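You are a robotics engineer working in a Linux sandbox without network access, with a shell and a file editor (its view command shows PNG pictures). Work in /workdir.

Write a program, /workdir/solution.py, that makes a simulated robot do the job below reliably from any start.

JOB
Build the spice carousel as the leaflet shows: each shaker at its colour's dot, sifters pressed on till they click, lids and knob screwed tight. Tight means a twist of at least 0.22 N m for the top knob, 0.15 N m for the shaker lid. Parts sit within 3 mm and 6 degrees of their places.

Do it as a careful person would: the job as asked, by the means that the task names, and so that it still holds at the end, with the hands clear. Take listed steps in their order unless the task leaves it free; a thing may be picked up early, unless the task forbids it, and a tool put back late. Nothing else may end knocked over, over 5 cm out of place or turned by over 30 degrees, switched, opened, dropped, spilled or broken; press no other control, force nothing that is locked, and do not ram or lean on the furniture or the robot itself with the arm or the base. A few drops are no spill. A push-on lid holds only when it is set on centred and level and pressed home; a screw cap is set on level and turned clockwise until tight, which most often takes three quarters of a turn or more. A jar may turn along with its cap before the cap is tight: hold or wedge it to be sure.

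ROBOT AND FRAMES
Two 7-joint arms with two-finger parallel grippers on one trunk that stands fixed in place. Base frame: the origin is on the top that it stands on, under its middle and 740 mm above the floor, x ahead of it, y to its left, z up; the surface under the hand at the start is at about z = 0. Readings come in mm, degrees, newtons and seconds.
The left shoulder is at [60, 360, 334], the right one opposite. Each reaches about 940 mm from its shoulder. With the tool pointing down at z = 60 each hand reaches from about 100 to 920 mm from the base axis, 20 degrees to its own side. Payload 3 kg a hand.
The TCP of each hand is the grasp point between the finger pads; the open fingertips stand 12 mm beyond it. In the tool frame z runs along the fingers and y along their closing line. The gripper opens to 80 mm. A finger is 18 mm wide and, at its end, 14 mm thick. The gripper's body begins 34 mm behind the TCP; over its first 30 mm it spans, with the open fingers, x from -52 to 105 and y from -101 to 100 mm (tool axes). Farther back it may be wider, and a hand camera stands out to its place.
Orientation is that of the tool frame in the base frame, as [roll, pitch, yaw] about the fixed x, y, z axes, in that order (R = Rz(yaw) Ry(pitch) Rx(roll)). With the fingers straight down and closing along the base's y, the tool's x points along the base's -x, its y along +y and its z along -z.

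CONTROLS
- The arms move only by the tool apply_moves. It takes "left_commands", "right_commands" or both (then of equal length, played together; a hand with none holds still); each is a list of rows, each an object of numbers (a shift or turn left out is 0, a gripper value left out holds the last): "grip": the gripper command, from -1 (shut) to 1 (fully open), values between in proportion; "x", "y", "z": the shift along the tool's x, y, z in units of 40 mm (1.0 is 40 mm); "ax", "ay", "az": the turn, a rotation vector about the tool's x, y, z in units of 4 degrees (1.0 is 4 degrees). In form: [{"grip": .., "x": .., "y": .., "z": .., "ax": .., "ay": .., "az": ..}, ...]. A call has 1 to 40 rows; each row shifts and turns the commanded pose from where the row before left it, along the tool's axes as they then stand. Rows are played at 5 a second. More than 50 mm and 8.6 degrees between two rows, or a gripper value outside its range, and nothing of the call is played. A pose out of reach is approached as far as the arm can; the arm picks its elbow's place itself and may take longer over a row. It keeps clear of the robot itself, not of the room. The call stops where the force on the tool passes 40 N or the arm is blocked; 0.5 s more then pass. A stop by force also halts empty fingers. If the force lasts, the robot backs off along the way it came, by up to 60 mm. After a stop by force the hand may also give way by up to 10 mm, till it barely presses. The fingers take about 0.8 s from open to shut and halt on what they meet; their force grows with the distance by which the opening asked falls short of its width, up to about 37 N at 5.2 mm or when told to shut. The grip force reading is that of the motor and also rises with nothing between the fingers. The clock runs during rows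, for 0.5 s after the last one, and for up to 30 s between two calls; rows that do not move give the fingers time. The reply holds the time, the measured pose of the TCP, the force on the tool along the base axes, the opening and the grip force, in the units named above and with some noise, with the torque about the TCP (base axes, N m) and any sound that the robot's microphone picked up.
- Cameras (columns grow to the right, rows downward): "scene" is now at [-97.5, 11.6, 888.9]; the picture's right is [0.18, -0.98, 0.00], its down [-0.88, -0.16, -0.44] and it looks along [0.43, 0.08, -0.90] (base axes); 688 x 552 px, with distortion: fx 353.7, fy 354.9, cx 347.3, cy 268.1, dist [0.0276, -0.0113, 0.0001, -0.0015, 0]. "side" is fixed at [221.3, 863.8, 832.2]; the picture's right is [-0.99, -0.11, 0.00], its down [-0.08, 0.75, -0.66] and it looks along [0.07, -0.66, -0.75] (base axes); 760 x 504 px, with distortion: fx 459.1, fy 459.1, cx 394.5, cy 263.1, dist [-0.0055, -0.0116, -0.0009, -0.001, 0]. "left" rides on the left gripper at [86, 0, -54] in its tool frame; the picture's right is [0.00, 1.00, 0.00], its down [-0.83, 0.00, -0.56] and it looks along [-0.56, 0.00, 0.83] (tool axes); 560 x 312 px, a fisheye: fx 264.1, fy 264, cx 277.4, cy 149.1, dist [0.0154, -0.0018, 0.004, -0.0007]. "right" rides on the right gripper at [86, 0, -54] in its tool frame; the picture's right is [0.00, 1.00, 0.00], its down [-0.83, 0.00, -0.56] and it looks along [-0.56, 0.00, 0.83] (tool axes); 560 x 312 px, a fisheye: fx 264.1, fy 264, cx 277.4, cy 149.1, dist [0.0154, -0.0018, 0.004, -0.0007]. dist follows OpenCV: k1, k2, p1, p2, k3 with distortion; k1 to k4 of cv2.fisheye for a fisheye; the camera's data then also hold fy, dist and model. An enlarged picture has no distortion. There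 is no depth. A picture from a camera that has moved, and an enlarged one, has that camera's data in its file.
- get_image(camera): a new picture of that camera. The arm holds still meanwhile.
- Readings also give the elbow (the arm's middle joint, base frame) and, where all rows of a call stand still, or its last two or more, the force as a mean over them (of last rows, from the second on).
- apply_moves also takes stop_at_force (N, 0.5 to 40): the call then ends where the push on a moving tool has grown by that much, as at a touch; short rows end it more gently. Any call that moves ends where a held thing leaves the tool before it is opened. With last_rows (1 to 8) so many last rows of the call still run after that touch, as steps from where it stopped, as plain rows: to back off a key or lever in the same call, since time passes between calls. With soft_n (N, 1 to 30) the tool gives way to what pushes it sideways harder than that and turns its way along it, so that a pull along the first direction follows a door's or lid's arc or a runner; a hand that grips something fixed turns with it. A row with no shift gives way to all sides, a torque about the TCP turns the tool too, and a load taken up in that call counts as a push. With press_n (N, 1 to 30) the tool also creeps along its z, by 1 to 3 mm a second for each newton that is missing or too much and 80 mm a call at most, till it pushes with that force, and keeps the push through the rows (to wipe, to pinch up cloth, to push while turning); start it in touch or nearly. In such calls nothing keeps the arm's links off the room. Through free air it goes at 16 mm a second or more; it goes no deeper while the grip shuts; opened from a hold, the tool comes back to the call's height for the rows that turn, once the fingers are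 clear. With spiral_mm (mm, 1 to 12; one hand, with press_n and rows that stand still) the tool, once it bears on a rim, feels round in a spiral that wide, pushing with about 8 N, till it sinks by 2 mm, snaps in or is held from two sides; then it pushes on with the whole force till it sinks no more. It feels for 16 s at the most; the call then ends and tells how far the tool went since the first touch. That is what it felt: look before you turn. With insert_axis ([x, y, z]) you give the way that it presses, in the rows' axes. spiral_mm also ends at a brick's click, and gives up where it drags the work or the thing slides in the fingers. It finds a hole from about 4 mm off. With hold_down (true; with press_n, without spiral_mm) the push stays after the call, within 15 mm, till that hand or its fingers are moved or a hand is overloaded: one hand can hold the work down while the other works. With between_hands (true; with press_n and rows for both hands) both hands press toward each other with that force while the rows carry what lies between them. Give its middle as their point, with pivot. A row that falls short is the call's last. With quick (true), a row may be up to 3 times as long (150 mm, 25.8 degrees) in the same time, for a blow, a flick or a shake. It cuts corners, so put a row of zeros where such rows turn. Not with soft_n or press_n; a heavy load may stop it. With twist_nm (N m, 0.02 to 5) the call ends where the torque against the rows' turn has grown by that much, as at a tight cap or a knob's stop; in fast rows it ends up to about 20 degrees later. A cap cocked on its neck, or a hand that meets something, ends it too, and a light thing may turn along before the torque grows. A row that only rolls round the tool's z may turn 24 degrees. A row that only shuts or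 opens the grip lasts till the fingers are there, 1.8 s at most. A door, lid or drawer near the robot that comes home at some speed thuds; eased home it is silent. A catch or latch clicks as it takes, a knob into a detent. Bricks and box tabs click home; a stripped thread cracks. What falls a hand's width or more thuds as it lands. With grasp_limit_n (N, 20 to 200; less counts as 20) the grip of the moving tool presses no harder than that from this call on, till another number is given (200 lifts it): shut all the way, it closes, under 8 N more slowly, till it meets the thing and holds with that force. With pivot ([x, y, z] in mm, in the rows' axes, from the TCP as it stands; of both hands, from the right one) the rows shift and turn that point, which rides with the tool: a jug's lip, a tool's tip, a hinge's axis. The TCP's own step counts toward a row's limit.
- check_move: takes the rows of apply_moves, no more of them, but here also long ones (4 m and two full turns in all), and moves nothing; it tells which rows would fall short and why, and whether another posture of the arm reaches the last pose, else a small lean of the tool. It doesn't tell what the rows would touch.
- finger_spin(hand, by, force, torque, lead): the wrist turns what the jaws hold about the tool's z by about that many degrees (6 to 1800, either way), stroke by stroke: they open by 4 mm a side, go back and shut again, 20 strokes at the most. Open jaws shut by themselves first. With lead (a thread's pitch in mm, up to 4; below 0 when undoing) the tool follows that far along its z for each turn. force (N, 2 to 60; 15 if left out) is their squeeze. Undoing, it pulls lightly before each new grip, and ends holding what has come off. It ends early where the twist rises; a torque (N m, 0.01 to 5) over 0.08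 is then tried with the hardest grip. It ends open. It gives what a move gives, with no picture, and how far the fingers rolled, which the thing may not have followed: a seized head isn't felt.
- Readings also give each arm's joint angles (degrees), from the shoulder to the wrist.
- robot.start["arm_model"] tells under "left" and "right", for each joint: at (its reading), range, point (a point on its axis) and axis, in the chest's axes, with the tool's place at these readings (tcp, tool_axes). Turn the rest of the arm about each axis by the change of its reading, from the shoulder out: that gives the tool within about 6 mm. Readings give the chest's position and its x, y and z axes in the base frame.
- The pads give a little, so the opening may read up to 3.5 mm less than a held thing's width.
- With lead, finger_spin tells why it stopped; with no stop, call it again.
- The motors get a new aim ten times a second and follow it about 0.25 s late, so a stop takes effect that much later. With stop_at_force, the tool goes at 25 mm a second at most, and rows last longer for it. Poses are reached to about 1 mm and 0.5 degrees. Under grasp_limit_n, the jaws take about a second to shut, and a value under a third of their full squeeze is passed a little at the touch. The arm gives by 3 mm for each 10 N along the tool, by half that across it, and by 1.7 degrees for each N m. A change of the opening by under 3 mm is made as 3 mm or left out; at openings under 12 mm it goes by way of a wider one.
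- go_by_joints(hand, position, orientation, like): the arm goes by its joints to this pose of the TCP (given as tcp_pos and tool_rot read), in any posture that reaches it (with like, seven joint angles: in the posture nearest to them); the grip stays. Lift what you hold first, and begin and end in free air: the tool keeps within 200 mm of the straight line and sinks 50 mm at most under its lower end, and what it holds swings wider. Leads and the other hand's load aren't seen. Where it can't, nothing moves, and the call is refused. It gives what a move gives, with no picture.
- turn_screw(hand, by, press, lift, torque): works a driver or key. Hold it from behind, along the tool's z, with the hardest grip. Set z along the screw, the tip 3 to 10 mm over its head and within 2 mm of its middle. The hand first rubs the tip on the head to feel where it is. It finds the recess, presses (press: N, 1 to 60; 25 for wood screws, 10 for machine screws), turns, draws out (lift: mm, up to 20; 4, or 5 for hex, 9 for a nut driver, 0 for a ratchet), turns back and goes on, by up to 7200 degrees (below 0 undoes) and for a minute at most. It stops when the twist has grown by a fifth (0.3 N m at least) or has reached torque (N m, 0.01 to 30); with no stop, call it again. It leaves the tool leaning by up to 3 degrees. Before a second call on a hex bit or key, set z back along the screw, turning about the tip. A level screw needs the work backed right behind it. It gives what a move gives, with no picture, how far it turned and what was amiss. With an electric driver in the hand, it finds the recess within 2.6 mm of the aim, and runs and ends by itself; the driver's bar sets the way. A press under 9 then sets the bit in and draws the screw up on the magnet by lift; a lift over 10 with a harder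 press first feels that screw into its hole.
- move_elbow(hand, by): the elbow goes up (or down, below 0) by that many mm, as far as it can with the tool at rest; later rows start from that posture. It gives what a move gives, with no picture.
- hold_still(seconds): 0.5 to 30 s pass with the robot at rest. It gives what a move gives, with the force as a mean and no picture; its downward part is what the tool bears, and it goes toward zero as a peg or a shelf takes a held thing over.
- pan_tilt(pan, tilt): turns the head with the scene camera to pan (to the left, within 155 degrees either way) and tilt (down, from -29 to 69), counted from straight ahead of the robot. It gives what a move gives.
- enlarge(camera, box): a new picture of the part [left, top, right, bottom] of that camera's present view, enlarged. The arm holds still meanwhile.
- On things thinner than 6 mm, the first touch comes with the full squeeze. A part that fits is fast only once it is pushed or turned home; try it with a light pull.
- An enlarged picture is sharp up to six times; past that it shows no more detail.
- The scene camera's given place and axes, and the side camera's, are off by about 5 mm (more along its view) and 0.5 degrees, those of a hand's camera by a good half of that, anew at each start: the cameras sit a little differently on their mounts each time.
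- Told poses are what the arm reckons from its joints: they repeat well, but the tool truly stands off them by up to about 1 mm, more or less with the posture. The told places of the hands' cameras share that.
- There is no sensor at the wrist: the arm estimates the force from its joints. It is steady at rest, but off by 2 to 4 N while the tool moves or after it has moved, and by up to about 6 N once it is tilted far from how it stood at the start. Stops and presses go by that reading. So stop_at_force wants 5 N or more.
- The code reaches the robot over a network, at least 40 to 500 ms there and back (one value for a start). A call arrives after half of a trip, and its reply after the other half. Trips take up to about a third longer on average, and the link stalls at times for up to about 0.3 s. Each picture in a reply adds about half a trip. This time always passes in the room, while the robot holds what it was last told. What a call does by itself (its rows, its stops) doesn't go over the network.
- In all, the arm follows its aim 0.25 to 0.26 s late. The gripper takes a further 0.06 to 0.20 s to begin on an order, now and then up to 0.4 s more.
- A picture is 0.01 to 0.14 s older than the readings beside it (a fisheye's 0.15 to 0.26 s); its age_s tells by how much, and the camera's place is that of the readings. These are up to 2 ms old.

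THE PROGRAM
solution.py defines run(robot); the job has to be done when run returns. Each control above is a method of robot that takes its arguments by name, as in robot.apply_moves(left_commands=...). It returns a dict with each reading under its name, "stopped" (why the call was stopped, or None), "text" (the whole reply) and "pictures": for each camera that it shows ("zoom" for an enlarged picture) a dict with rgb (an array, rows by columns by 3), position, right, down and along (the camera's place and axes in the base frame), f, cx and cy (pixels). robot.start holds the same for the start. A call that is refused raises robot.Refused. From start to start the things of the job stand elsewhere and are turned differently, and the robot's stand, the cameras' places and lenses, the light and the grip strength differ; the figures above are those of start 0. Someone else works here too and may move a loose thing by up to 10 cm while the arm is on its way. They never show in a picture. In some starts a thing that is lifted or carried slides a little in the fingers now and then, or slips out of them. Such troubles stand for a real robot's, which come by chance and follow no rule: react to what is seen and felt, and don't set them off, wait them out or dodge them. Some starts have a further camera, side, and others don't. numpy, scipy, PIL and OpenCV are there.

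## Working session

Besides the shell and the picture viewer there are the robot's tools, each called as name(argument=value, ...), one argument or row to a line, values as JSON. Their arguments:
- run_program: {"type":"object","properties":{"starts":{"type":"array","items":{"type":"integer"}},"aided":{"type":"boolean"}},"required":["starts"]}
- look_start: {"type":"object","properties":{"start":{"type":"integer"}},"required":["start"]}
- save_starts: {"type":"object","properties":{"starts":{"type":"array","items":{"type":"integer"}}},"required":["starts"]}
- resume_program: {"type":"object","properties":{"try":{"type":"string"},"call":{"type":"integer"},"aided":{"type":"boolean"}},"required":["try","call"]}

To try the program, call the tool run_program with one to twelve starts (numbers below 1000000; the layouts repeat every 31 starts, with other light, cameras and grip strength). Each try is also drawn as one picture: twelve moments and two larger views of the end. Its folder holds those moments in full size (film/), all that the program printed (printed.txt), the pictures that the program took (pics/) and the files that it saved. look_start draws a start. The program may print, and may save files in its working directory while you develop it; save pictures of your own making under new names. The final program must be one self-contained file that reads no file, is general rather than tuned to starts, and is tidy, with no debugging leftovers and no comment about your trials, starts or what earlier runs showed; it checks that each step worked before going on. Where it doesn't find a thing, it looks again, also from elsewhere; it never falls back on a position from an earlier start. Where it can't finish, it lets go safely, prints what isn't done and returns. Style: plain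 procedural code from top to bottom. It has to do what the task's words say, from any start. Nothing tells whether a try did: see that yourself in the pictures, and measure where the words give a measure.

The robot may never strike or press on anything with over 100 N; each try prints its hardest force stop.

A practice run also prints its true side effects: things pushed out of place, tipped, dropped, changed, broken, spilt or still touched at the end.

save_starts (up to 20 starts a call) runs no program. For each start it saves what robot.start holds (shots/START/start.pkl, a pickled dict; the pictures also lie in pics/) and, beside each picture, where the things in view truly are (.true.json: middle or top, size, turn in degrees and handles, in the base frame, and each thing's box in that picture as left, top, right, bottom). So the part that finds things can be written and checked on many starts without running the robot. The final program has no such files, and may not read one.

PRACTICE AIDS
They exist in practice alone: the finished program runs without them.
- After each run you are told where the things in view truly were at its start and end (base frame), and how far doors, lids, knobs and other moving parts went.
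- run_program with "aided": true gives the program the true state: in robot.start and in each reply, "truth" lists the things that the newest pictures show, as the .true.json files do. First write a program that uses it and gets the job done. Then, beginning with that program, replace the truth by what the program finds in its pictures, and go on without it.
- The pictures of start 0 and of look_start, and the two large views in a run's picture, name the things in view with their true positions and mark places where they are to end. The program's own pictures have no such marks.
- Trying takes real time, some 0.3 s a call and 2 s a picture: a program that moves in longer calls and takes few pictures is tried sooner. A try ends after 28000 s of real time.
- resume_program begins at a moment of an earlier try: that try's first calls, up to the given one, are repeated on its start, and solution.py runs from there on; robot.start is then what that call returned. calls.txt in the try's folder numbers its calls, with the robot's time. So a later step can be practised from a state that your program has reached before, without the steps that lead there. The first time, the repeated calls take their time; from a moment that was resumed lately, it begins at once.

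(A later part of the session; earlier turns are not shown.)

```bash
cd /workdir && ls src dev && wc -l src/* && cat src/p0* src/p1*
```

```text
dev:
base0.py
build.py
debug.py
ed.py
ev
exp1.py
exp2.py
exp3.py
exp4.py
exp5.py
explib.py
meas.py
mk
off.py
p
pa.py
pb.py
probe1.py
show

src:
p0_head.py
p1_geom.py
p2_vision.py
p3_robot.py
p4_find.py
p5_plan.py
p6_look.py
p7_work.py
p8_job.py
   94 src/p0_head.py
  137 src/p1_geom.py
  176 src/p2_vision.py
  172 src/p3_robot.py
  219 src/p4_find.py
  262 src/p5_plan.py
  230 src/p6_look.py
  230 src/p7_work.py
  176 src/p8_job.py
 1696 total
"""Builds the spice carousel: foot, glide ring, rack, sleeve, knob, shakers, sifters, lids.

Lengths are mm and angles degrees. A pose is a 4 x 4 matrix in the base frame; a part's own
frame lies in the middle of its underside.
"""
import functools
import itertools

import cv2
import numpy as np
from scipy import ndimage
from scipy.optimize import least_squares, linear_sum_assignment
from scipy.spatial.transform import Rotation

HANDS = ('left', 'right')

# Each part as upright prisms: (half the straight side, corner radius, bottom, top).
BODY = {
    'foot': [(0, 64, 0, 14.3), (0, 5, 14.3, 143), (0, 4, 143, 156)],
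    'ring': [(0, 26, 0, 9)],
    'rack': [(0, 107.8, 0, 30), (0, 15, 30, 62)],
    'sleeve': [(0, 13, 0, 60)],
    'knob': [(0, 17, 0, 24)],
    'shaker': [(15.5, 6.5, 0, 58), (0, 18, 58, 75.5), (0, 15, 75.5, 83)],
    'sifter': [(0, 18, 0, 10)],
    'lid': [(0, 21.8, 0, 24.8)],
}
# Round edges that show in pictures: (radius, height).
RIMS = {
    'foot': [(63.6, 12.9), (61.8, 14.3), (64, 1)],
    'ring': [(26, 8.1), (25.1, 9), (5.3, 8.1), (6.1, 9), (26, 0.7)],
    'rack': [(107.8, 30), (14.9, 61.3), (14.1, 62.1), (5.5, 61.3), (6.3, 62.1)],
    'sleeve': [(13, 59.2), (12.1, 60), (5.5, 59.2), (6.3, 60), (13, 0.7)],
    'knob': [(17, 22.8), (15.7, 24.1), (17, 0.8)],
    'shaker': [(14.9, 82.3), (14.2, 83.1), (12.5, 83.1), (18, 74.7), (16.8, 75.8), (18, 63.2)],
    'sifter': [(18, 8.7), (16.8, 10), (18, 0.5), (2, 10)],
    'lid': [(21.6, 23.9), (20.5, 24.8), (21.8, 0.5)],
}
# Colours on circles round a part's axis: (radius, height, brightness, warmth) against the table's.
# Large parts come first, as a piece of one may look like a small one.
LOOKS = {
    'rack': [(40, 30, (0.6, 2.6), (0.45, 1.3))],
    'foot': [(45, 14.3, (0.6, 2.0), (0.1, 0.45))],
    'shaker': [(6, 76, (0.2, 2.4), (0.45, 4)), (16, 75, (0.6, 3.5), (0.05, 1.2))],
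    'ring': [(18, 9, (1.25, 3.5), (0.1, 0.45))],
    'lid': [(14, 24.8, (0, 0.5), (-4, 4))],
    'sleeve': [(9.5, 60, (0, 0.5), (-4, 4))],
    'sifter': [(14.5, 10, (1.25, 3.5), (0.1, 0.45)), (0.3, 10, (0, 1.1), (-4, 4))],
    'knob': [(10, 24, (0.45, 2.6), (0, 0.5)), (0.3, 24, (0.45, 3), (-0.1, 0.5))],
}
RADIUS = {kind: 1.414 * prisms[0][0] + prisms[0][1] for kind, prisms in BODY.items()}
HEIGHT = {kind: prisms[-1][3] for kind, prisms in BODY.items()}
SYMMETRY = dict.fromkeys(BODY, 0) | {'shaker': 90, 'rack': 72}
# Tints and brightness of the spices and of their dots, against the table's colour.
SPICES = {'paprika': (0.75, 0.7, -0.1), 'oregano': (-0.13, 0.7, -0.16), 'garlic': (0.2, 0.45, 0.1),
          'chilli': (1.0, 0.2, -0.22), 'cumin': (0.3, 0.55, -0.18)}
DOTS = {'paprika': (0.75, 1.7, 0.0), 'oregano': (-0.9, 0.9, -0.2), 'garlic': (0.3, 2.0, 0.1),
        'chilli': (1.6, 0.3, -0.2), 'cumin': (0.55, 1.1, -0.3)}
COUNT = dict.fromkeys(BODY, 1) | {'shaker': 5, 'sifter': 5, 'lid': 5}

# Where the fingers take each part: (height, width).
GRIP = {'foot': (128, 10), 'ring': (13.5, 51), 'rack': (58, 29.5), 'sleeve': (54, 25), 'knob': (16, 33.5),
        'shaker': (76, 35.5), 'sifter': (14.5, 35.5), 'lid': (22, 43)}
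# How each part is fitted: the height of its seat on the part that bears it, how far above the
# seat it first meets something, how far above it comes to rest, and the leans that suit the hand.
ANY_LEAN = (0, -12, 12, -25, 25, -40)
FIT = {
    'ring': dict(seat=14.3, meets=142, rests=0, leans=ANY_LEAN),
    'rack': dict(seat=23.3, meets=133, rests=0, leans=ANY_LEAN),
    'sleeve': dict(seat=62, meets=71, rests=0, leans=ANY_LEAN),
    'knob': dict(seat=60, meets=11.5, rests=8, leans=(0, 12), pitch=1.25, torque=0.45, stroke=240),
    'shaker': dict(seat=6, meets=24, rests=0, leans=(12, 20, 28)),
    'sifter': dict(seat=75.5, meets=7.5, rests=6, leans=(12, 20, 28)),
    'lid': dict(seat=-10.2, meets=20.2, rests=3.6, leans=(12, 20, 28), pitch=2.5, torque=0.36, stroke=100),
}
POCKET_RADIUS, DOT_RADIUS = 66.1, 98.4
LEAFLET_SLOPE = 61
LOWEST_OVER_ROD = 125.5                      # of the TCP, with the palm clear of the rod's tip
TABLE_X, TABLE_Y = (-40, 820), (-700, 900)   # where parts are looked for
PARK = {'left': ((290, 700, 400), 240), 'right': ((430, -330, 400), 180)}

# The hand camera's nominal place in the tool frame.
CAMERA_PLACE, CAMERA_TURN = (86.4, 0, -54.35), (-34.25, 0, 90.08)

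bot = {}      # the robot, its newest readings and what is known of the table
hands = {}    # for each hand: its arm, camera, commanded pose and what it holds
things = []   # the parts that have been found
room = []     # fixed obstacles


class Setback(Exception):
    """A step has not worked and has to be tried anew."""


# ---------------------------------------------------------------- geometry

def shift(x=0.0, y=0.0, z=0.0):
    pose = np.eye(4)
    pose[:3, 3] = x, y, z
    return pose


def turn(x=0.0, y=0.0, z=0.0):
    """The pose that turns by this rotation vector."""
    pose = np.eye(4)
    pose[:3, :3] = cv2.Rodrigues(np.radians([x, y, z], dtype=float))[0]
    return pose


def pose_of(position, angles):
    pose = shift(*position)
    pose[:3, :3] = Rotation.from_euler('xyz', angles, degrees=True).as_matrix()
    return pose


def inverse(pose):
    back = np.eye(4)
    back[:3, :3] = pose[:3, :3].T
    back[:3, 3] = -pose[:3, 3] @ pose[:3, :3]
    return back


def carry(pose, points):
    """Points of the pose's own frame, in the frame that the pose is given in."""
    return np.asarray(points, float) @ pose[:3, :3].T + pose[:3, 3]


def rotation_vector(pose):
    return Rotation.from_matrix(pose[:3, :3]).as_rotvec(degrees=True)


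def length(vectors):
    return np.sqrt(np.sum(np.square(vectors), axis=-1))


def unit(vectors):
    return vectors / (length(vectors)[..., None] + 1e-12)


def wrap(angle, period=360):
    return (angle + period / 2) % period - period / 2


def bearing(vector):
    return np.degrees(np.arctan2(vector[1], vector[0]))


def towards(angle):
    """Level unit vectors with these bearings."""
    angle = np.radians(angle)
    return np.stack([np.cos(angle), np.sin(angle), 0 * angle], -1)


def tilt_of(pose):
    return np.degrees(np.arccos(np.clip(pose[2, 2], -1, 1)))


def upright(pose):
    return shift(*pose[:3, 3]) @ turn(z=bearing(pose[:3, 0]))


def spun(pose, centre, angle):
    """The pose, turned about the vertical through a point."""
    return shift(*centre[:2]) @ turn(z=angle) @ shift(-centre[0], -centre[1]) @ pose


def hand_pose(position, heading, lean=0.0):
    """Fingers down, the camera's side towards the heading and, with lean, lowered."""
    return shift(*position) @ turn(z=heading) @ turn(x=180) @ turn(y=-lean)


def heading_of(pose):
    return bearing(pose[:3, 1]) + 90


def lean_of(pose):
    return np.degrees(np.arctan2(-pose[2, 0], -pose[2, 2]))


def solid(pose, low, high, radius=0.0):
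    """A box between two corners, its upright edges rounded outwards by the radius."""
    low, high = np.array(low, float), np.array(high, float)
    return inverse(pose @ shift(*(low + high) / 2)), np.abs(high - low) / 2, radius


def part_solids(kind, pose):
    return [solid(pose, (-half, -half, bottom), (half, half, top), radius)
            for half, radius, bottom, top in BODY[kind]]


def distance(points, solids):
    """Each point's distance from the nearest solid, negative inside it."""
    nearest = np.full(np.shape(points)[:-1], 1e3)
    for into, half, radius in solids:
        out = np.abs(carry(into, points)) - half
        x, y, z = out[..., 0], out[..., 1], out[..., 2]
        side = np.hypot(np.maximum(x, 0), np.maximum(y, 0)) + np.minimum(np.maximum(x, y), 0) - radius
        away = np.hypot(np.maximum(side, 0), np.maximum(z, 0)) + np.minimum(np.maximum(side, z), 0)
        nearest = np.minimum(nearest, away)
    return nearest


def hand_boxes(gap):
    """The fingers, palm, cable box, camera and wrist as pairs of corners in the tool frame."""
    boxes = [((-23, -101, -46), (23, 101, -34)), ((-30, -101, -105), (30, 101, -46)),
             ((-52, -17, -82), (-30, 17, -45)), ((74, -17, -82), (104, 17, -52)),
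             ((88, -17, -52), (96, 17, -50)), ((30, -10, -98), (82, 10, -68)),
             ((-46, -92, -200), (46, 46, -105))]
    for side in (-1, 1):
        for thick, back, front in ((14, 0, 12), (19, -12, 0), (26, -34, -12)):
            boxes.append(((-9.5, side * gap / 2, back), (9.5, side * (gap / 2 + thick), front)))
    return boxes


def hand_solids(pose, gap):
    return [solid(pose, low, high) for low, high in hand_boxes(gap)]


def outline(half, radius, count):
    """Points and tangents round a square with rounded corners, or round a circle."""
    normal = towards((np.arange(count) + 0.5) * 360 / count)
    points, tangents = radius * normal + half * np.sign(normal), np.cross([0, 0, 1], normal)
    if half:
        sides = towards(np.arange(4) * 90.0).repeat(count, 0)
        along = np.cross([0, 0, 1], sides)
        steps = np.tile(np.linspace(-half, half, count), 4)[:, None]
        points = np.vstack([points, (half + radius) * sides + steps * along])
        tangents = np.vstack([tangents, along])
    return points, tangents
```

```bash
cd /workdir && cat src/p2*
```

```text
# ---------------------------------------------------------------- measuring in pictures

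def project(picture, points):
    seen = carry(inverse(picture['camera']), points)
    return seen[..., :2] / np.maximum(seen[..., 2:], 1.0) * picture['f'] + picture['centre']


def sample(image, pixels):
    """The image's values at these pixels; zero outside."""
    flat = pixels.reshape(-1, 2).astype(np.float32)
    count = len(flat)
    flat = np.resize(flat, (count // 1000 + 1, 1000, 2))
    values = cv2.remap(image, flat, None, cv2.INTER_LINEAR)
    return values.reshape(flat.shape[0] * 1000, -1)[:count].reshape(pixels.shape[:-1] + image.shape[2:])


def inside(picture, pixels, border=3):
    size = np.array(picture['rgb'].shape[1::-1])
    return np.all((pixels > border) & (pixels < size - 1 - border), axis=-1)


def edge_field(rgb):
    """Edge strength with its direction as a doubled angle, so that either contrast counts alike."""
    smooth = cv2.GaussianBlur(np.sqrt(rgb.astype(np.float32) + 4), (0, 0), 1.0)
    across, down = cv2.Sobel(smooth, -1, 1, 0) / 8, cv2.Sobel(smooth, -1, 0, 1) / 8
    field = np.dstack([(across ** 2 - down ** 2).sum(2), (2 * across * down).sum(2)])
    return field / (np.sqrt(length(field))[..., None] + 1e-6)


def levelled(field):
    """The field with strong and faint edges brought near to each other."""
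    return field / (length(field)[..., None] + 0.15)


def doubled(normals):
    return np.stack([normals[..., 0] ** 2 - normals[..., 1] ** 2, 2 * normals[..., 0] * normals[..., 1]], -1)


def visible(picture, points, solids):
    """Which points lie in the picture with nothing between them and the camera."""
    way = picture['camera'][:3, 3] - points
    reach = np.minimum(1.2 * 1.19 ** np.arange(29), length(way)[:, None] - 30)
    along = points[:, None] + unit(way)[:, None] * reach[..., None]
    return inside(picture, project(picture, points)) & (distance(along, solids).min(1) > -0.45)


def part_edges(kind, eye):
    """Points and tangents of a part's edges as seen from the eye, all in its own frame."""
    pieces = []
    for radius, height in RIMS[kind]:
        points, tangents = outline(0, radius, int(np.clip(4 * radius, 12, 120)))
        pieces.append((points + [0, 0, height], tangents))
    for half, radius, bottom, top in BODY[kind]:
        if top - bottom > 11 and kind != 'rack':
            for side in (-1, 1):
                corner = half * np.sign(towards(bearing(eye) + side * 90))
                way = eye[:2] - corner[:2]
                graze = bearing(way) + side * np.degrees(np.arccos(radius / max(length(way), radius)))
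                heights = np.linspace(bottom + 2, top - 2, int(min(top - bottom, 60) / 1.5))[:, None]
                if length(way) > 1.5 * radius:
                    pieces.append((corner + radius * towards(graze) + heights * [0, 0, 1], 0 * heights + [0, 0, 1]))
    if kind == 'shaker':
        for height in (1.0, 58):
            points, tangents = outline(15.5, 6.5, 16)
            pieces.append((points + [0, 0, height], tangents))
        for height in (38, 48.7):
            points, tangents = outline(14, 8, 16)
            pieces.append((points[16:] + [0, 0, height], tangents[16:]))
    if kind == 'rack':
        for pocket in range(5):
            for (points, tangents), radius in ((outline(18.2, 5, 14), POCKET_RADIUS), (outline(0, 6.3, 12), DOT_RADIUS)):
                place = turn(z=72 * pocket) @ shift(radius, 0, 30)
                pieces.append((carry(place, points), tangents @ place[:3, :3].T))
    return np.vstack([piece[0] for piece in pieces]), np.vstack([piece[1] for piece in pieces])


def edges_in_view(picture, kind, pose, others=()):
    points, tangents = part_edges(kind, carry(inverse(pose), picture['camera'][:3, 3]))
    shown = visible(picture, carry(pose, points), part_solids(kind, pose) + picture['hand'] + list(others))
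    return points[shown], tangents[shown]


def image_edges(picture, pose, points, tangents):
    """Pixels and image normals of edge points."""
    pixels = project(picture, carry(pose, points))
    along = unit(project(picture, carry(pose, points + 0.05 * tangents)) - pixels)
    return pixels, along[:, ::-1] * [1, -1]


def agreement(picture, pose, edges):
    """From 0 to 1: how much of the edges shows where the pose has it."""
    if len(edges[0]) < 12:
        return 0.0
    pixels, normals = image_edges(picture, pose, *edges)
    field = sample(levelled(picture['field']), pixels)
    return float(np.mean(np.sum(field * doubled(normals), -1)))


def coarse_match(picture, edges, poses, axes, reach):
    """The best of the poses, each slid up to reach along the two axes, and its worth."""
    centre = carry(poses[0], edges[0].mean(0))
    scale = picture['f'] / length(centre - picture['camera'][:3, 3])
    step = max(reach / 14, 1.5 / scale)
    blurred = cv2.GaussianBlur(levelled(picture['field']), (0, 0), 0.5 * step * scale)
    steps = np.arange(-np.ceil(reach / step), np.ceil(reach / step) + 1) * step
    slides = np.array([pair for pair in itertools.product(steps, steps) if length(pair) <= reach + step]) @ axes
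    points, tangents = (values[::len(values) // 250 + 1] for values in edges)
    best = (-1, poses[0])
    for pose in poses:
        normals = image_edges(picture, pose, points, tangents)[1]
        pixels = project(picture, carry(pose, points) + slides[:, None])
        worth = np.sum(sample(blurred, pixels) * doubled(normals), -1).mean(1)
        if worth.max() > best[0]:
            best = (worth.max(), shift(*slides[worth.argmax()]) @ pose)
    return best[1], step


def nudged(pose, middle, change):
    """The pose shifted by the first three values and turned about the middle by the last three."""
    return shift(*(middle + change[:3])) @ turn(*change[3:]) @ shift(*-middle) @ pose


def refine(views, pose, freedom, start=1.0):
    """Draws the pose onto the edges of (picture, edges) pairs.

    Each row of freedom is a shift and turn by which the pose may plausibly be wrong;
    start is how far from their places the edges are first looked for.
    """
    middle = carry(pose, np.vstack([edges[0] for _, edges in views]).mean(0))
    freedom = np.array(freedom, float)
    amount = np.zeros(len(freedom))
    taps = np.linspace(-2.5, 2.5, 21)
    for width in np.r_[np.geomspace(start, 0.12, 9), 0.12, 0.12, 0.12]:
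        normal_matrix, pull = np.eye(len(amount)), -amount
        for picture, edges in views:
            now = nudged(pose, middle, amount @ freedom)
            pixels, normals = image_edges(picture, now, *edges)
            slopes = np.stack([np.sum((project(picture, carry(nudged(now, middle, 0.01 * row), edges[0])) - pixels)
                                      * normals, -1) / 0.01 for row in freedom], 1)
            spread = max(1.3, width * picture['f'] / length(middle - picture['camera'][:3, 3]))
            field = sample(picture['field'], pixels[:, None] + spread * taps[:, None] * normals[:, None])
            strength = np.maximum(2 * np.sum(field * doubled(normals)[:, None], -1) - length(field), 0)
            weights = strength ** 2 * np.exp(-taps ** 2 / 2)
            offsets = spread * (weights @ taps) / (weights.sum(1) + 1e-9)
            trust = weights.max(1) / (weights.max(1) + 0.12 ** 2) / (2 * spread) ** 2
            normal_matrix = normal_matrix + slopes.T @ (trust[:, None] * slopes)
            pull = pull + slopes.T @ (trust * offsets) * 1.4
        amount = amount + np.linalg.solve(normal_matrix, pull)
    return nudged(pose, middle, amount @ freedom)


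def standing_freedom(kind, height=1.0):
    """The ways in which an upright part may be off."""
    rows = [[10, 0, 0, 0, 0, 0], [0, 10, 0, 0, 0, 0], [0, 0, height, 0, 0, 0]]
    return rows + [[0, 0, 0, 0, 0, 10]] if kind in ('shaker', 'rack') else rows


def match_standing(picture, kind, guess, reach, swing=0, others=()):
    """An upright part's pose within reach and swing of the guess, and how well it agrees."""
    pose, edges = guess, edges_in_view(picture, kind, guess, others)
    for _ in range(3):
        if len(edges[0]) < 12:
            return guess, 0.0
        turns = np.linspace(-swing, swing, 2 * int(swing / max(reach / 8, 1.5) + 0.99) + 1)
        poses = [pose @ turn(z=angle) for angle in turns]
        pose, step = coarse_match(picture, edges, poses, np.eye(3)[:2], reach)
        edges = edges_in_view(picture, kind, pose, others)
        if reach < 6:
            break
        reach, swing = 2 * step, min(swing, 6)
    if len(edges[0]) < 12:
        return guess, 0.0
    pose = refine([(picture, edges)], pose, standing_freedom(kind), max(step, 0.5))
    return pose, agreement(picture, pose, edges)
```

```bash
cd /workdir && cat src/p3* src/p4*
```

```text
# ---------------------------------------------------------------- talking to the robot

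def call(control, **arguments):
    reply = getattr(bot['robot'], control)(**arguments)
    bot.update(reply)
    bot['heard'] += ''.join(line for line in reply['text'].splitlines() if line.startswith('heard'))
    return reply


def tool(hand):
    return pose_of(bot[hand + '_tcp_pos'], bot[hand + '_tool_rot'])


def gap_of(hand):
    return bot[hand + '_finger_gap']


def joints_of(hand):
    return np.array(bot[hand + '_joint angles'])


def set_up(robot):
    for store in (bot, hands, things, room):
        store.clear()
    bot.update(robot.start, robot=robot, heard='', head_error=np.eye(4), site=None)
    chest = np.array(bot['chest position'], float)
    for hand in HANDS:
        model = bot['arm_model'][hand]
        flange = shift(*(chest + model['tcp']))
        flange[:3, :3] = Rotation.from_matrix(np.transpose(model['tool_axes'])).as_matrix()
        hands[hand] = dict(at=np.array(model['at']), limits=np.array(model['range']), flange=flange,
                           points=chest + model['point'], axes=unit(np.array(model['axis'])),
                           shoulder=chest + model['point'][0], lens=robot.start['pictures'][hand],
                           mount=np.zeros(6), aim=tool(hand), load=None)
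        hands[hand]['parked'] = arm_solids(hand, posture(hand, hand_pose(*PARK[hand]))[0])


def forward(hand, joints):
    """The tool's pose at these joint angles, and a point and the axis of each joint."""
    arm = hands[hand]
    turns = Rotation.from_rotvec(arm['axes'] * (joints - arm['at'])[:, None], degrees=True).as_matrix()
    pose, points, axes = np.eye(4), np.zeros((7, 3)), np.zeros((7, 3))
    for index in range(7):
        points[index] = carry(pose, arm['points'][index])
        axes[index] = pose[:3, :3] @ arm['axes'][index]
        pose[:3, :3] = pose[:3, :3] @ turns[index]
        pose[:3, 3] = points[index] - pose[:3, :3] @ arm['points'][index]
    return pose @ arm['flange'], points, axes


def posture(hand, pose, near=None):
    """Joint angles for a pose with the elbow up, and the degrees left to the nearest joint limit."""
    arm = hands[hand]
    if near is None:
        swing = bearing(pose[:3, 3] - arm['shoulder'])
        roll = np.sign(arm['axes'][6, 2]) * wrap(heading_of(pose) - swing - 180)
        near = [np.sign(arm['axes'][0, 2]) * swing, 10, 0, 120, 0, 50, roll]
    joints, free = np.array(near, float), [0, 1, 3, 4, 5, 6]
    for _ in range(30):
        now, points, axes = forward(hand, joints)
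        error = np.r_[pose[:3, 3] - now[:3, 3], 300 * cv2.Rodrigues(pose[:3, :3] @ now[:3, :3].T)[0].ravel()]
        if length(error) < 0.5:
            middle = arm['limits'][6].mean()
            joints[6] = middle + wrap(joints[6] - middle)
            spare = np.minimum(joints - arm['limits'][:, 0], arm['limits'][:, 1] - joints)
            return joints, min(spare.min(), (joints[3] - 40) / 2)
        slopes = np.r_[np.cross(axes, now[:3, 3] - points).T, 300 * axes.T][:, free]
        step = np.degrees(np.linalg.solve(slopes.T @ slopes + 100 * np.eye(6), slopes.T @ error))
        joints[free] += step * min(1, 25 / np.abs(step).max())
    return joints, -90.0


def arm_solids(hand, joints):
    pose, points, axes = forward(hand, joints)
    links = [(points[1] - 80 * axes[1], points[1] + 80 * axes[1], 70), (points[1], points[2], 70),
             (points[3] - 60 * axes[3], points[3] + 60 * axes[3], 70), (points[3], points[4], 70),
             (points[4], carry(pose, [0, 0, -200]), 70), (carry(pose, [0, 0, -150]), carry(pose, [0, 0, -40]), 110)]
    solids = []
    for start, end, radius in links:
        way = end - start
        along = shift(*start) @ turn(z=bearing(way)) @ turn(y=bearing([way[2], length(way[:2])]))
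        solids.append(solid(along, (0, 0, -55), (0, 0, length(way) + 55), radius))
    return solids


def blend(start, goal, share):
    pose = start @ turn(*share * rotation_vector(inverse(start) @ goal))
    pose[:3, 3] += share * (goal[:3, 3] - start[:3, 3])
    return pose


def rows_through(start, poses, stride):
    rows = []
    for goal in poses:
        step = inverse(start) @ goal
        count = int(max(length(step[:3, 3]) / stride, length(rotation_vector(step)) / 8.3)) + 1
        stations = [blend(start, goal, index / count) for index in range(count + 1)]
        for before, after in zip(stations, stations[1:]):
            step = inverse(before) @ after
            values = np.r_[step[:3, 3] / 40, rotation_vector(step) / 4]
            rows.append(dict(zip(('x', 'y', 'z', 'ax', 'ay', 'az'), values.tolist())))
        start = goal
    return rows


def note_aim(hand, meant):
    """Keeps track of the pose from which the next rows will start."""
    now = tool(hand)
    off = inverse(meant) @ now
    settled = length(off[:3, 3]) < 0.9 and length(rotation_vector(off)) < 0.3 and not bot['stopped']
    hands[hand]['aim'] = blend(meant, now, 0.35) if settled else now


def move(hand, poses, gap=None, stride=48, rest=0, **options):
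    """Leads the tool through the poses and rests for some rows; tells why it stopped, or None."""
    start = hands[hand]['aim']
    rows = rows_through(start, poses, stride) + [{'z': 0.0} for _ in range(rest)]
    if gap is not None:
        rows = rows or [{}]
        rows[0]['grip'] = float(np.clip(gap / 40 - 1, -1, 1))
    for first in range(0, len(rows), 40):
        if call('apply_moves', **{hand + '_commands': rows[first:first + 40]}, **options)['stopped']:
            break
    note_aim(hand, poses[-1] if poses else start)
    return bot['stopped']


def picture_from(shot, camera, solids):
    return dict(rgb=shot['rgb'], camera=camera, f=shot['f'], centre=np.array([shot['cx'], shot['cy']]),
                field=edge_field(shot['rgb']), hand=solids)


def told_camera(shot):
    camera = shift(*shot['position'])
    camera[:3, :3] = Rotation.from_matrix(np.c_[shot['right'], shot['down'], shot['along']]).as_matrix()
    return camera


def mounted_camera(pose, told, mount):
    """A hand camera's true pose, from the tool's pose, the told axes and the mount's error."""
    axes = inverse(pose) @ told
    axes[:3, 3] = 0
    return pose @ shift(*(CAMERA_PLACE + mount[:3])) @ turn(*mount[3:]) @ axes


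def snap(hand, point, radius):
    """An enlarged picture from a hand's camera of what lies within the radius of a point."""
    pose, lens = tool(hand), hands[hand]['lens']
    seen = carry(inverse(pose @ pose_of(CAMERA_PLACE, CAMERA_TURN)), point)
    size = np.array(lens['rgb'].shape[1::-1])
    middle = [lens['cx'], lens['cy']] + lens['f'] * np.arctan2(length(seen[:2]), seen[2]) * unit(seen[:2])
    half = np.clip(lens['f'] * np.arcsin(min(radius / length(seen), 0.95)), 46, size[0] / 2)
    low = np.clip(middle - half, 0, np.maximum(size - 2 * half, 0))
    box = np.r_[low, np.minimum(low + 2 * half, size)].astype(int).tolist()
    shot = call('enlarge', camera=hand, box=box)['pictures']['zoom']
    told = told_camera(shot)
    picture = picture_from(shot, mounted_camera(pose, told, hands[hand]['mount']), hand_solids(pose, gap_of(hand)))
    return dict(picture, tool=pose, told=told)


def scene_snap(point, radius):
    """An enlarged picture from the head of what lies within the radius of a point."""
    lens = bot['robot'].start['pictures']['scene']
    seen = carry(inverse(told_camera(lens)), point)
    size = np.array(lens['rgb'].shape[1::-1])
    middle = [lens['cx'], lens['cy']] + lens['f'] * seen[:2] / seen[2]
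    half = np.minimum(lens['f'] * radius / seen[2] * size / size[1], size / 2)
    low = np.clip(middle - half, 0, size - 2 * half)
    shot = call('enlarge', camera='scene', box=np.r_[low, low + 2 * half].astype(int).tolist())['pictures']['zoom']
    return picture_from(shot, bot['head_error'] @ told_camera(shot), [])


# ---------------------------------------------------------------- finding things

def plan_view(picture, height, step=1.0):
    """The picture redrawn on a level plane: colours, what is in view, and each cell's place."""
    x, y = np.meshgrid(np.arange(*TABLE_X, 20.0), np.arange(*TABLE_Y, 20.0), indexing='ij')
    shown = inside(picture, project(picture, np.dstack([x, y, 0 * x + height])))
    if not shown.any():
        shown[0, 0] = True
    x, y = np.meshgrid(np.arange(x[shown].min() - 20, x[shown].max() + 20, step),
                       np.arange(y[shown].min() - 20, y[shown].max() + 20, step), indexing='ij')
    places = np.dstack([x, y, 0 * x + height])
    pixels = project(picture, places).astype(np.float32)
    scale = picture['f'] / max(picture['camera'][2, 3] - height, 50)
    smooth = cv2.GaussianBlur(picture['rgb'], (0, 0), max(0.3, 0.35 * scale * step))
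    colours = cv2.remap(smooth, pixels, None, cv2.INTER_LINEAR, borderMode=cv2.BORDER_REPLICATE)
    return colours, inside(picture, pixels), places


def round_edges(view, radius):
    """Places in a plan view round which an edge runs at this radius."""
    field, shown, places = view
    span = np.arange(-int(radius + 4), int(radius + 4) + 1)
    offsets = np.dstack(np.meshgrid(span, span)).astype(np.float32)
    band = np.exp(-((length(offsets) - radius) / (1 + radius / 70)) ** 2 / 2)
    kernel = doubled(unit(offsets)) * (band / band.sum())[..., None]
    worth = sum(cv2.filter2D(field[..., part] * shown, -1, kernel[..., part], borderType=cv2.BORDER_CONSTANT)
                for part in (0, 1))
    peaks = (worth == cv2.dilate(worth, np.ones((15, 15)))) & (worth > 0.27)
    return places[peaks][np.argsort(-worth[peaks])[:12]]


def colours_at(picture, points):
    pixels = project(picture, points)
    return sample(picture['rgb'], pixels)[inside(picture, pixels)].astype(float) + 2


def colour_round(picture, pose, radius, height):
    """The median colour on a circle round a part's axis."""
    colours = colours_at(picture, carry(pose, outline(0, radius, 36)[0] + [0, 0, height]))
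    return np.median(colours, 0) if len(colours) else np.ones(3)


def tint(colours):
    """Red against green and green against blue, as logarithms."""
    return -np.diff(np.log(colours), axis=-1)


def table_colour(picture):
    """The commonest colour on the bluish side of what lies where the table is."""
    colours, shown, _ = plan_view(picture, 0, 6.0)
    colours = colours[shown].astype(float) + 2
    colours = colours[colours.max(1) > 35]
    if len(colours) < 20:
        return np.full(3, 128.0)
    warmth = tint(colours).sum(1)
    return np.median(colours[warmth <= np.percentile(warmth, 25)], 0)


def like_table(colours, table):
    brightness = np.log(colours.mean(-1) / table.mean())
    return (length(tint(colours) - tint(table)) < 0.1) & (brightness > -1.0) & (brightness < 0.45)


def bare_share(picture, pose, radius, table):
    """The share of a circle on the table that shows the table's colour."""
    colours = colours_at(picture, carry(pose, outline(0, radius, 36)[0]))
    return like_table(colours, table).mean() if len(colours) else 0.0


def looks_like(picture, kind, pose, table):
    for radius, height, brightness, warmth in LOOKS[kind]:
        colour = colour_round(picture, pose, radius, height)
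        if not (brightness[0] < colour.mean() / table.mean() < brightness[1]
                and warmth[0] < np.sum(tint(colour) - tint(table)) < warmth[1]):
            return False
    return True


def shade(colour, table):
    """A colour as its tint and brightness against the table's."""
    return np.r_[tint(colour) - tint(table), 0.5 * np.log(colour.mean() / table.mean())]


def spice_shade(picture, pose, table):
    points = np.vstack([outline(15.5, 6.5, 8)[0] + [0, 0, height] for height in (15, 25, 32, 54, 58)])
    points = carry(pose, points)
    colours = colours_at(picture, points[visible(picture, points, part_solids('shaker', pose) + picture['hand'])])
    return shade(np.median(colours, 0), table) if len(colours) else np.zeros(3)


def nearest_spices(shades, known, names):
    """Shares the names out among the shades."""
    cost = [[length(seen - known[name]) for name in names] for seen in shades]
    return {int(row): names[column] for row, column in zip(*linear_sum_assignment(cost))}


def covered(picture, solids, margin=0.0):
    """A mask of the pixels in which the solids show."""
    mask = np.zeros(picture['rgb'].shape[:2], np.uint8)
    round_about = outline(0, 1, 12)[0]
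    for into, half, radius in solids:
        rim = (radius + margin) * round_about + np.sign(round_about) * half
        corners = carry(inverse(into), np.vstack([rim + [0, 0, half[2]], rim - [0, 0, half[2]]]))
        corners = corners[carry(inverse(picture['camera']), corners)[:, 2] > 5]
        if len(corners):
            cv2.fillConvexPoly(mask, cv2.convexHull(project(picture, corners).astype(np.int32)), 1)
    return mask


def solids_of(some):
    return [piece for thing in some for piece in part_solids(thing['kind'], thing['pose'])]


def top_of(kind, pose):
    return carry(pose, [0, 0, RIMS[kind][0][1]])


def scan(picture, screens):
    """The parts that stand on the table in a picture, where no screen hides it."""
    table, hidden, found, views = table_colour(picture), covered(picture, screens), [], {}
    for kind in LOOKS:
        radius, height = RIMS[kind][0]
        if height not in views:
            colours, shown, places = plan_view(picture, height)
            views[height] = levelled(edge_field(colours)), shown, places
        for place in round_edges(views[height], radius):
            guess, others = shift(*place[:2]), solids_of(found)
            if (sample(hidden, project(picture, guess[:3, 3])) or not looks_like(picture, kind, guess, table)
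                    or bare_share(picture, guess, 1.15 * RADIUS[kind] + 10, table) < 0.25
                    or distance(guess[:3, 3] + [0, 0, 5], others) < RADIUS[kind] - 6
                    or not visible(picture, place[None], others)[0]):
                continue
            pose, worth = match_standing(picture, kind, guess, 4, SYMMETRY[kind] / 2, others)
            if worth > 0.5:
                found.append(dict(kind=kind, pose=pose, fitted=False, shade=spice_shade(picture, pose, table),
                                  blur=length(place - picture['camera'][:3, 3]) / worth))
    return found


def loose(kind=None):
    return [thing for thing in things if not thing['fitted'] and kind in (None, thing['kind'])]


def fitted(kind=None):
    return [thing for thing in things if thing['fitted'] and kind in (None, thing['kind'])]


def forget(thing):
    things[:] = [other for other in things if other is not thing]


def place_of(thing):
    return thing['pose'][:3, 3]


def apart(point, other):
    """The level distance between points."""
    return length((np.asarray(point) - other)[..., :2])


def take_in(picture):
    """Brings the list of loose things up to date with a picture."""
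    table, limits = table_colour(picture), bot['table']
    for old in loose():
        radius, height = RIMS[old['kind']][0]
        if (inside(picture, project(picture, top_of(old['kind'], old['pose'])), 12)
                and bare_share(picture, old['pose'] @ shift(z=height), 0.6 * radius, table) > 0.75):
            forget(old)
    for new in scan(picture, room + picture['hand'] + solids_of(fitted())):
        x, y, _ = place_of(new)
        rivals = [old for old in loose()
                  if apart(place_of(old), place_of(new)) < 0.75 * (RADIUS[old['kind']] + RADIUS[new['kind']])]
        if (x < limits['back'] and limits['right'] < y < limits['left']
                and all(new['blur'] < 1.5 * old['blur'] for old in rivals)):
            for old in rivals:
                forget(old)
            things.append(dict(new, seen=bot['time_s']))


def find_leaflet(picture):
    """The pose of the bright sheet that leans at the back of the table."""
    def border(inset):
        up, across = np.linspace(10, 250, 16), np.linspace(inset - 210, 210 - inset, 24)
        return np.vstack([np.c_[0 * across + inset, across], np.c_[up, 0 * up + across[0]],
                          np.c_[up, 0 * up + across[-1]]]) @ np.eye(3)[:2]

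    light = np.log(cv2.GaussianBlur(picture['rgb'].min(2).astype(np.float32), (0, 0), 1) + 20)
    slides = np.array(list(itertools.product(range(400, 700, 6), range(-300, 600, 6), [10])), float)
    best = (-9, None)
    for yaw in range(-12, 13, 2):
        pose = turn(z=yaw) @ turn(y=-LEAFLET_SLOPE)
        inner, outer = (sample(light, project(picture, carry(pose, border(inset)) + slides[:, None]))
                        for inset in (6, -6))
        worth = np.clip(inner - outer, -0.4, 0.4).mean(1)
        if worth.max() > best[0]:
            best = (worth.max(), shift(*slides[worth.argmax()]) @ pose)
    return best[1]


def map_room(picture):
    """Notes the bare table, and the walls, leaflet, mast and arm bases as obstacles."""
    colours, shown, places = plan_view(picture, 0, 5.0)
    bare = ndimage.binary_opening(like_table(colours + 2.0, table_colour(picture)) & shown, iterations=3)
    back = places[bare.sum(1) > 30, 0, 0].max()
    right, left = places[0, bare.sum(0) > 30, 1][[0, -1]]
    bot['table'] = dict(back=back, right=right, left=left, places=places[::4, ::4].reshape(-1, 3),
                        bare=5 * ndimage.distance_transform_edt(bare)[::4, ::4].ravel())
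    base = np.eye(4)
    room[:] = [solid(base, (back, -1500, 0), (back + 100, 1500, 1200)),
               solid(base, (-500, right - 140, 0), (1000, right - 40, 1200)),
               solid(find_leaflet(picture), (-4, -214, -40), (300, 214, 3)),
               solid(base, (0, 0, 0), (0, 0, 48), 49), solid(base, (-45, -26, 48), (45, 26, 88)),
               solid(base, (-110, -26, 88), (82, 26, 110)),
               solid(shift(8, 0, 110) @ turn(y=-9), (0, 0, 0), (0, 0, 760), 18)]
    for hand in HANDS:
        foot = shift(*hands[hand]['shoulder'][:2]) @ shift(-5)
        room.extend([solid(foot, (0, 0, 0), (0, 0, 140), 100), solid(foot, (0, 0, 140), (0, 0, 400), 85)])
```

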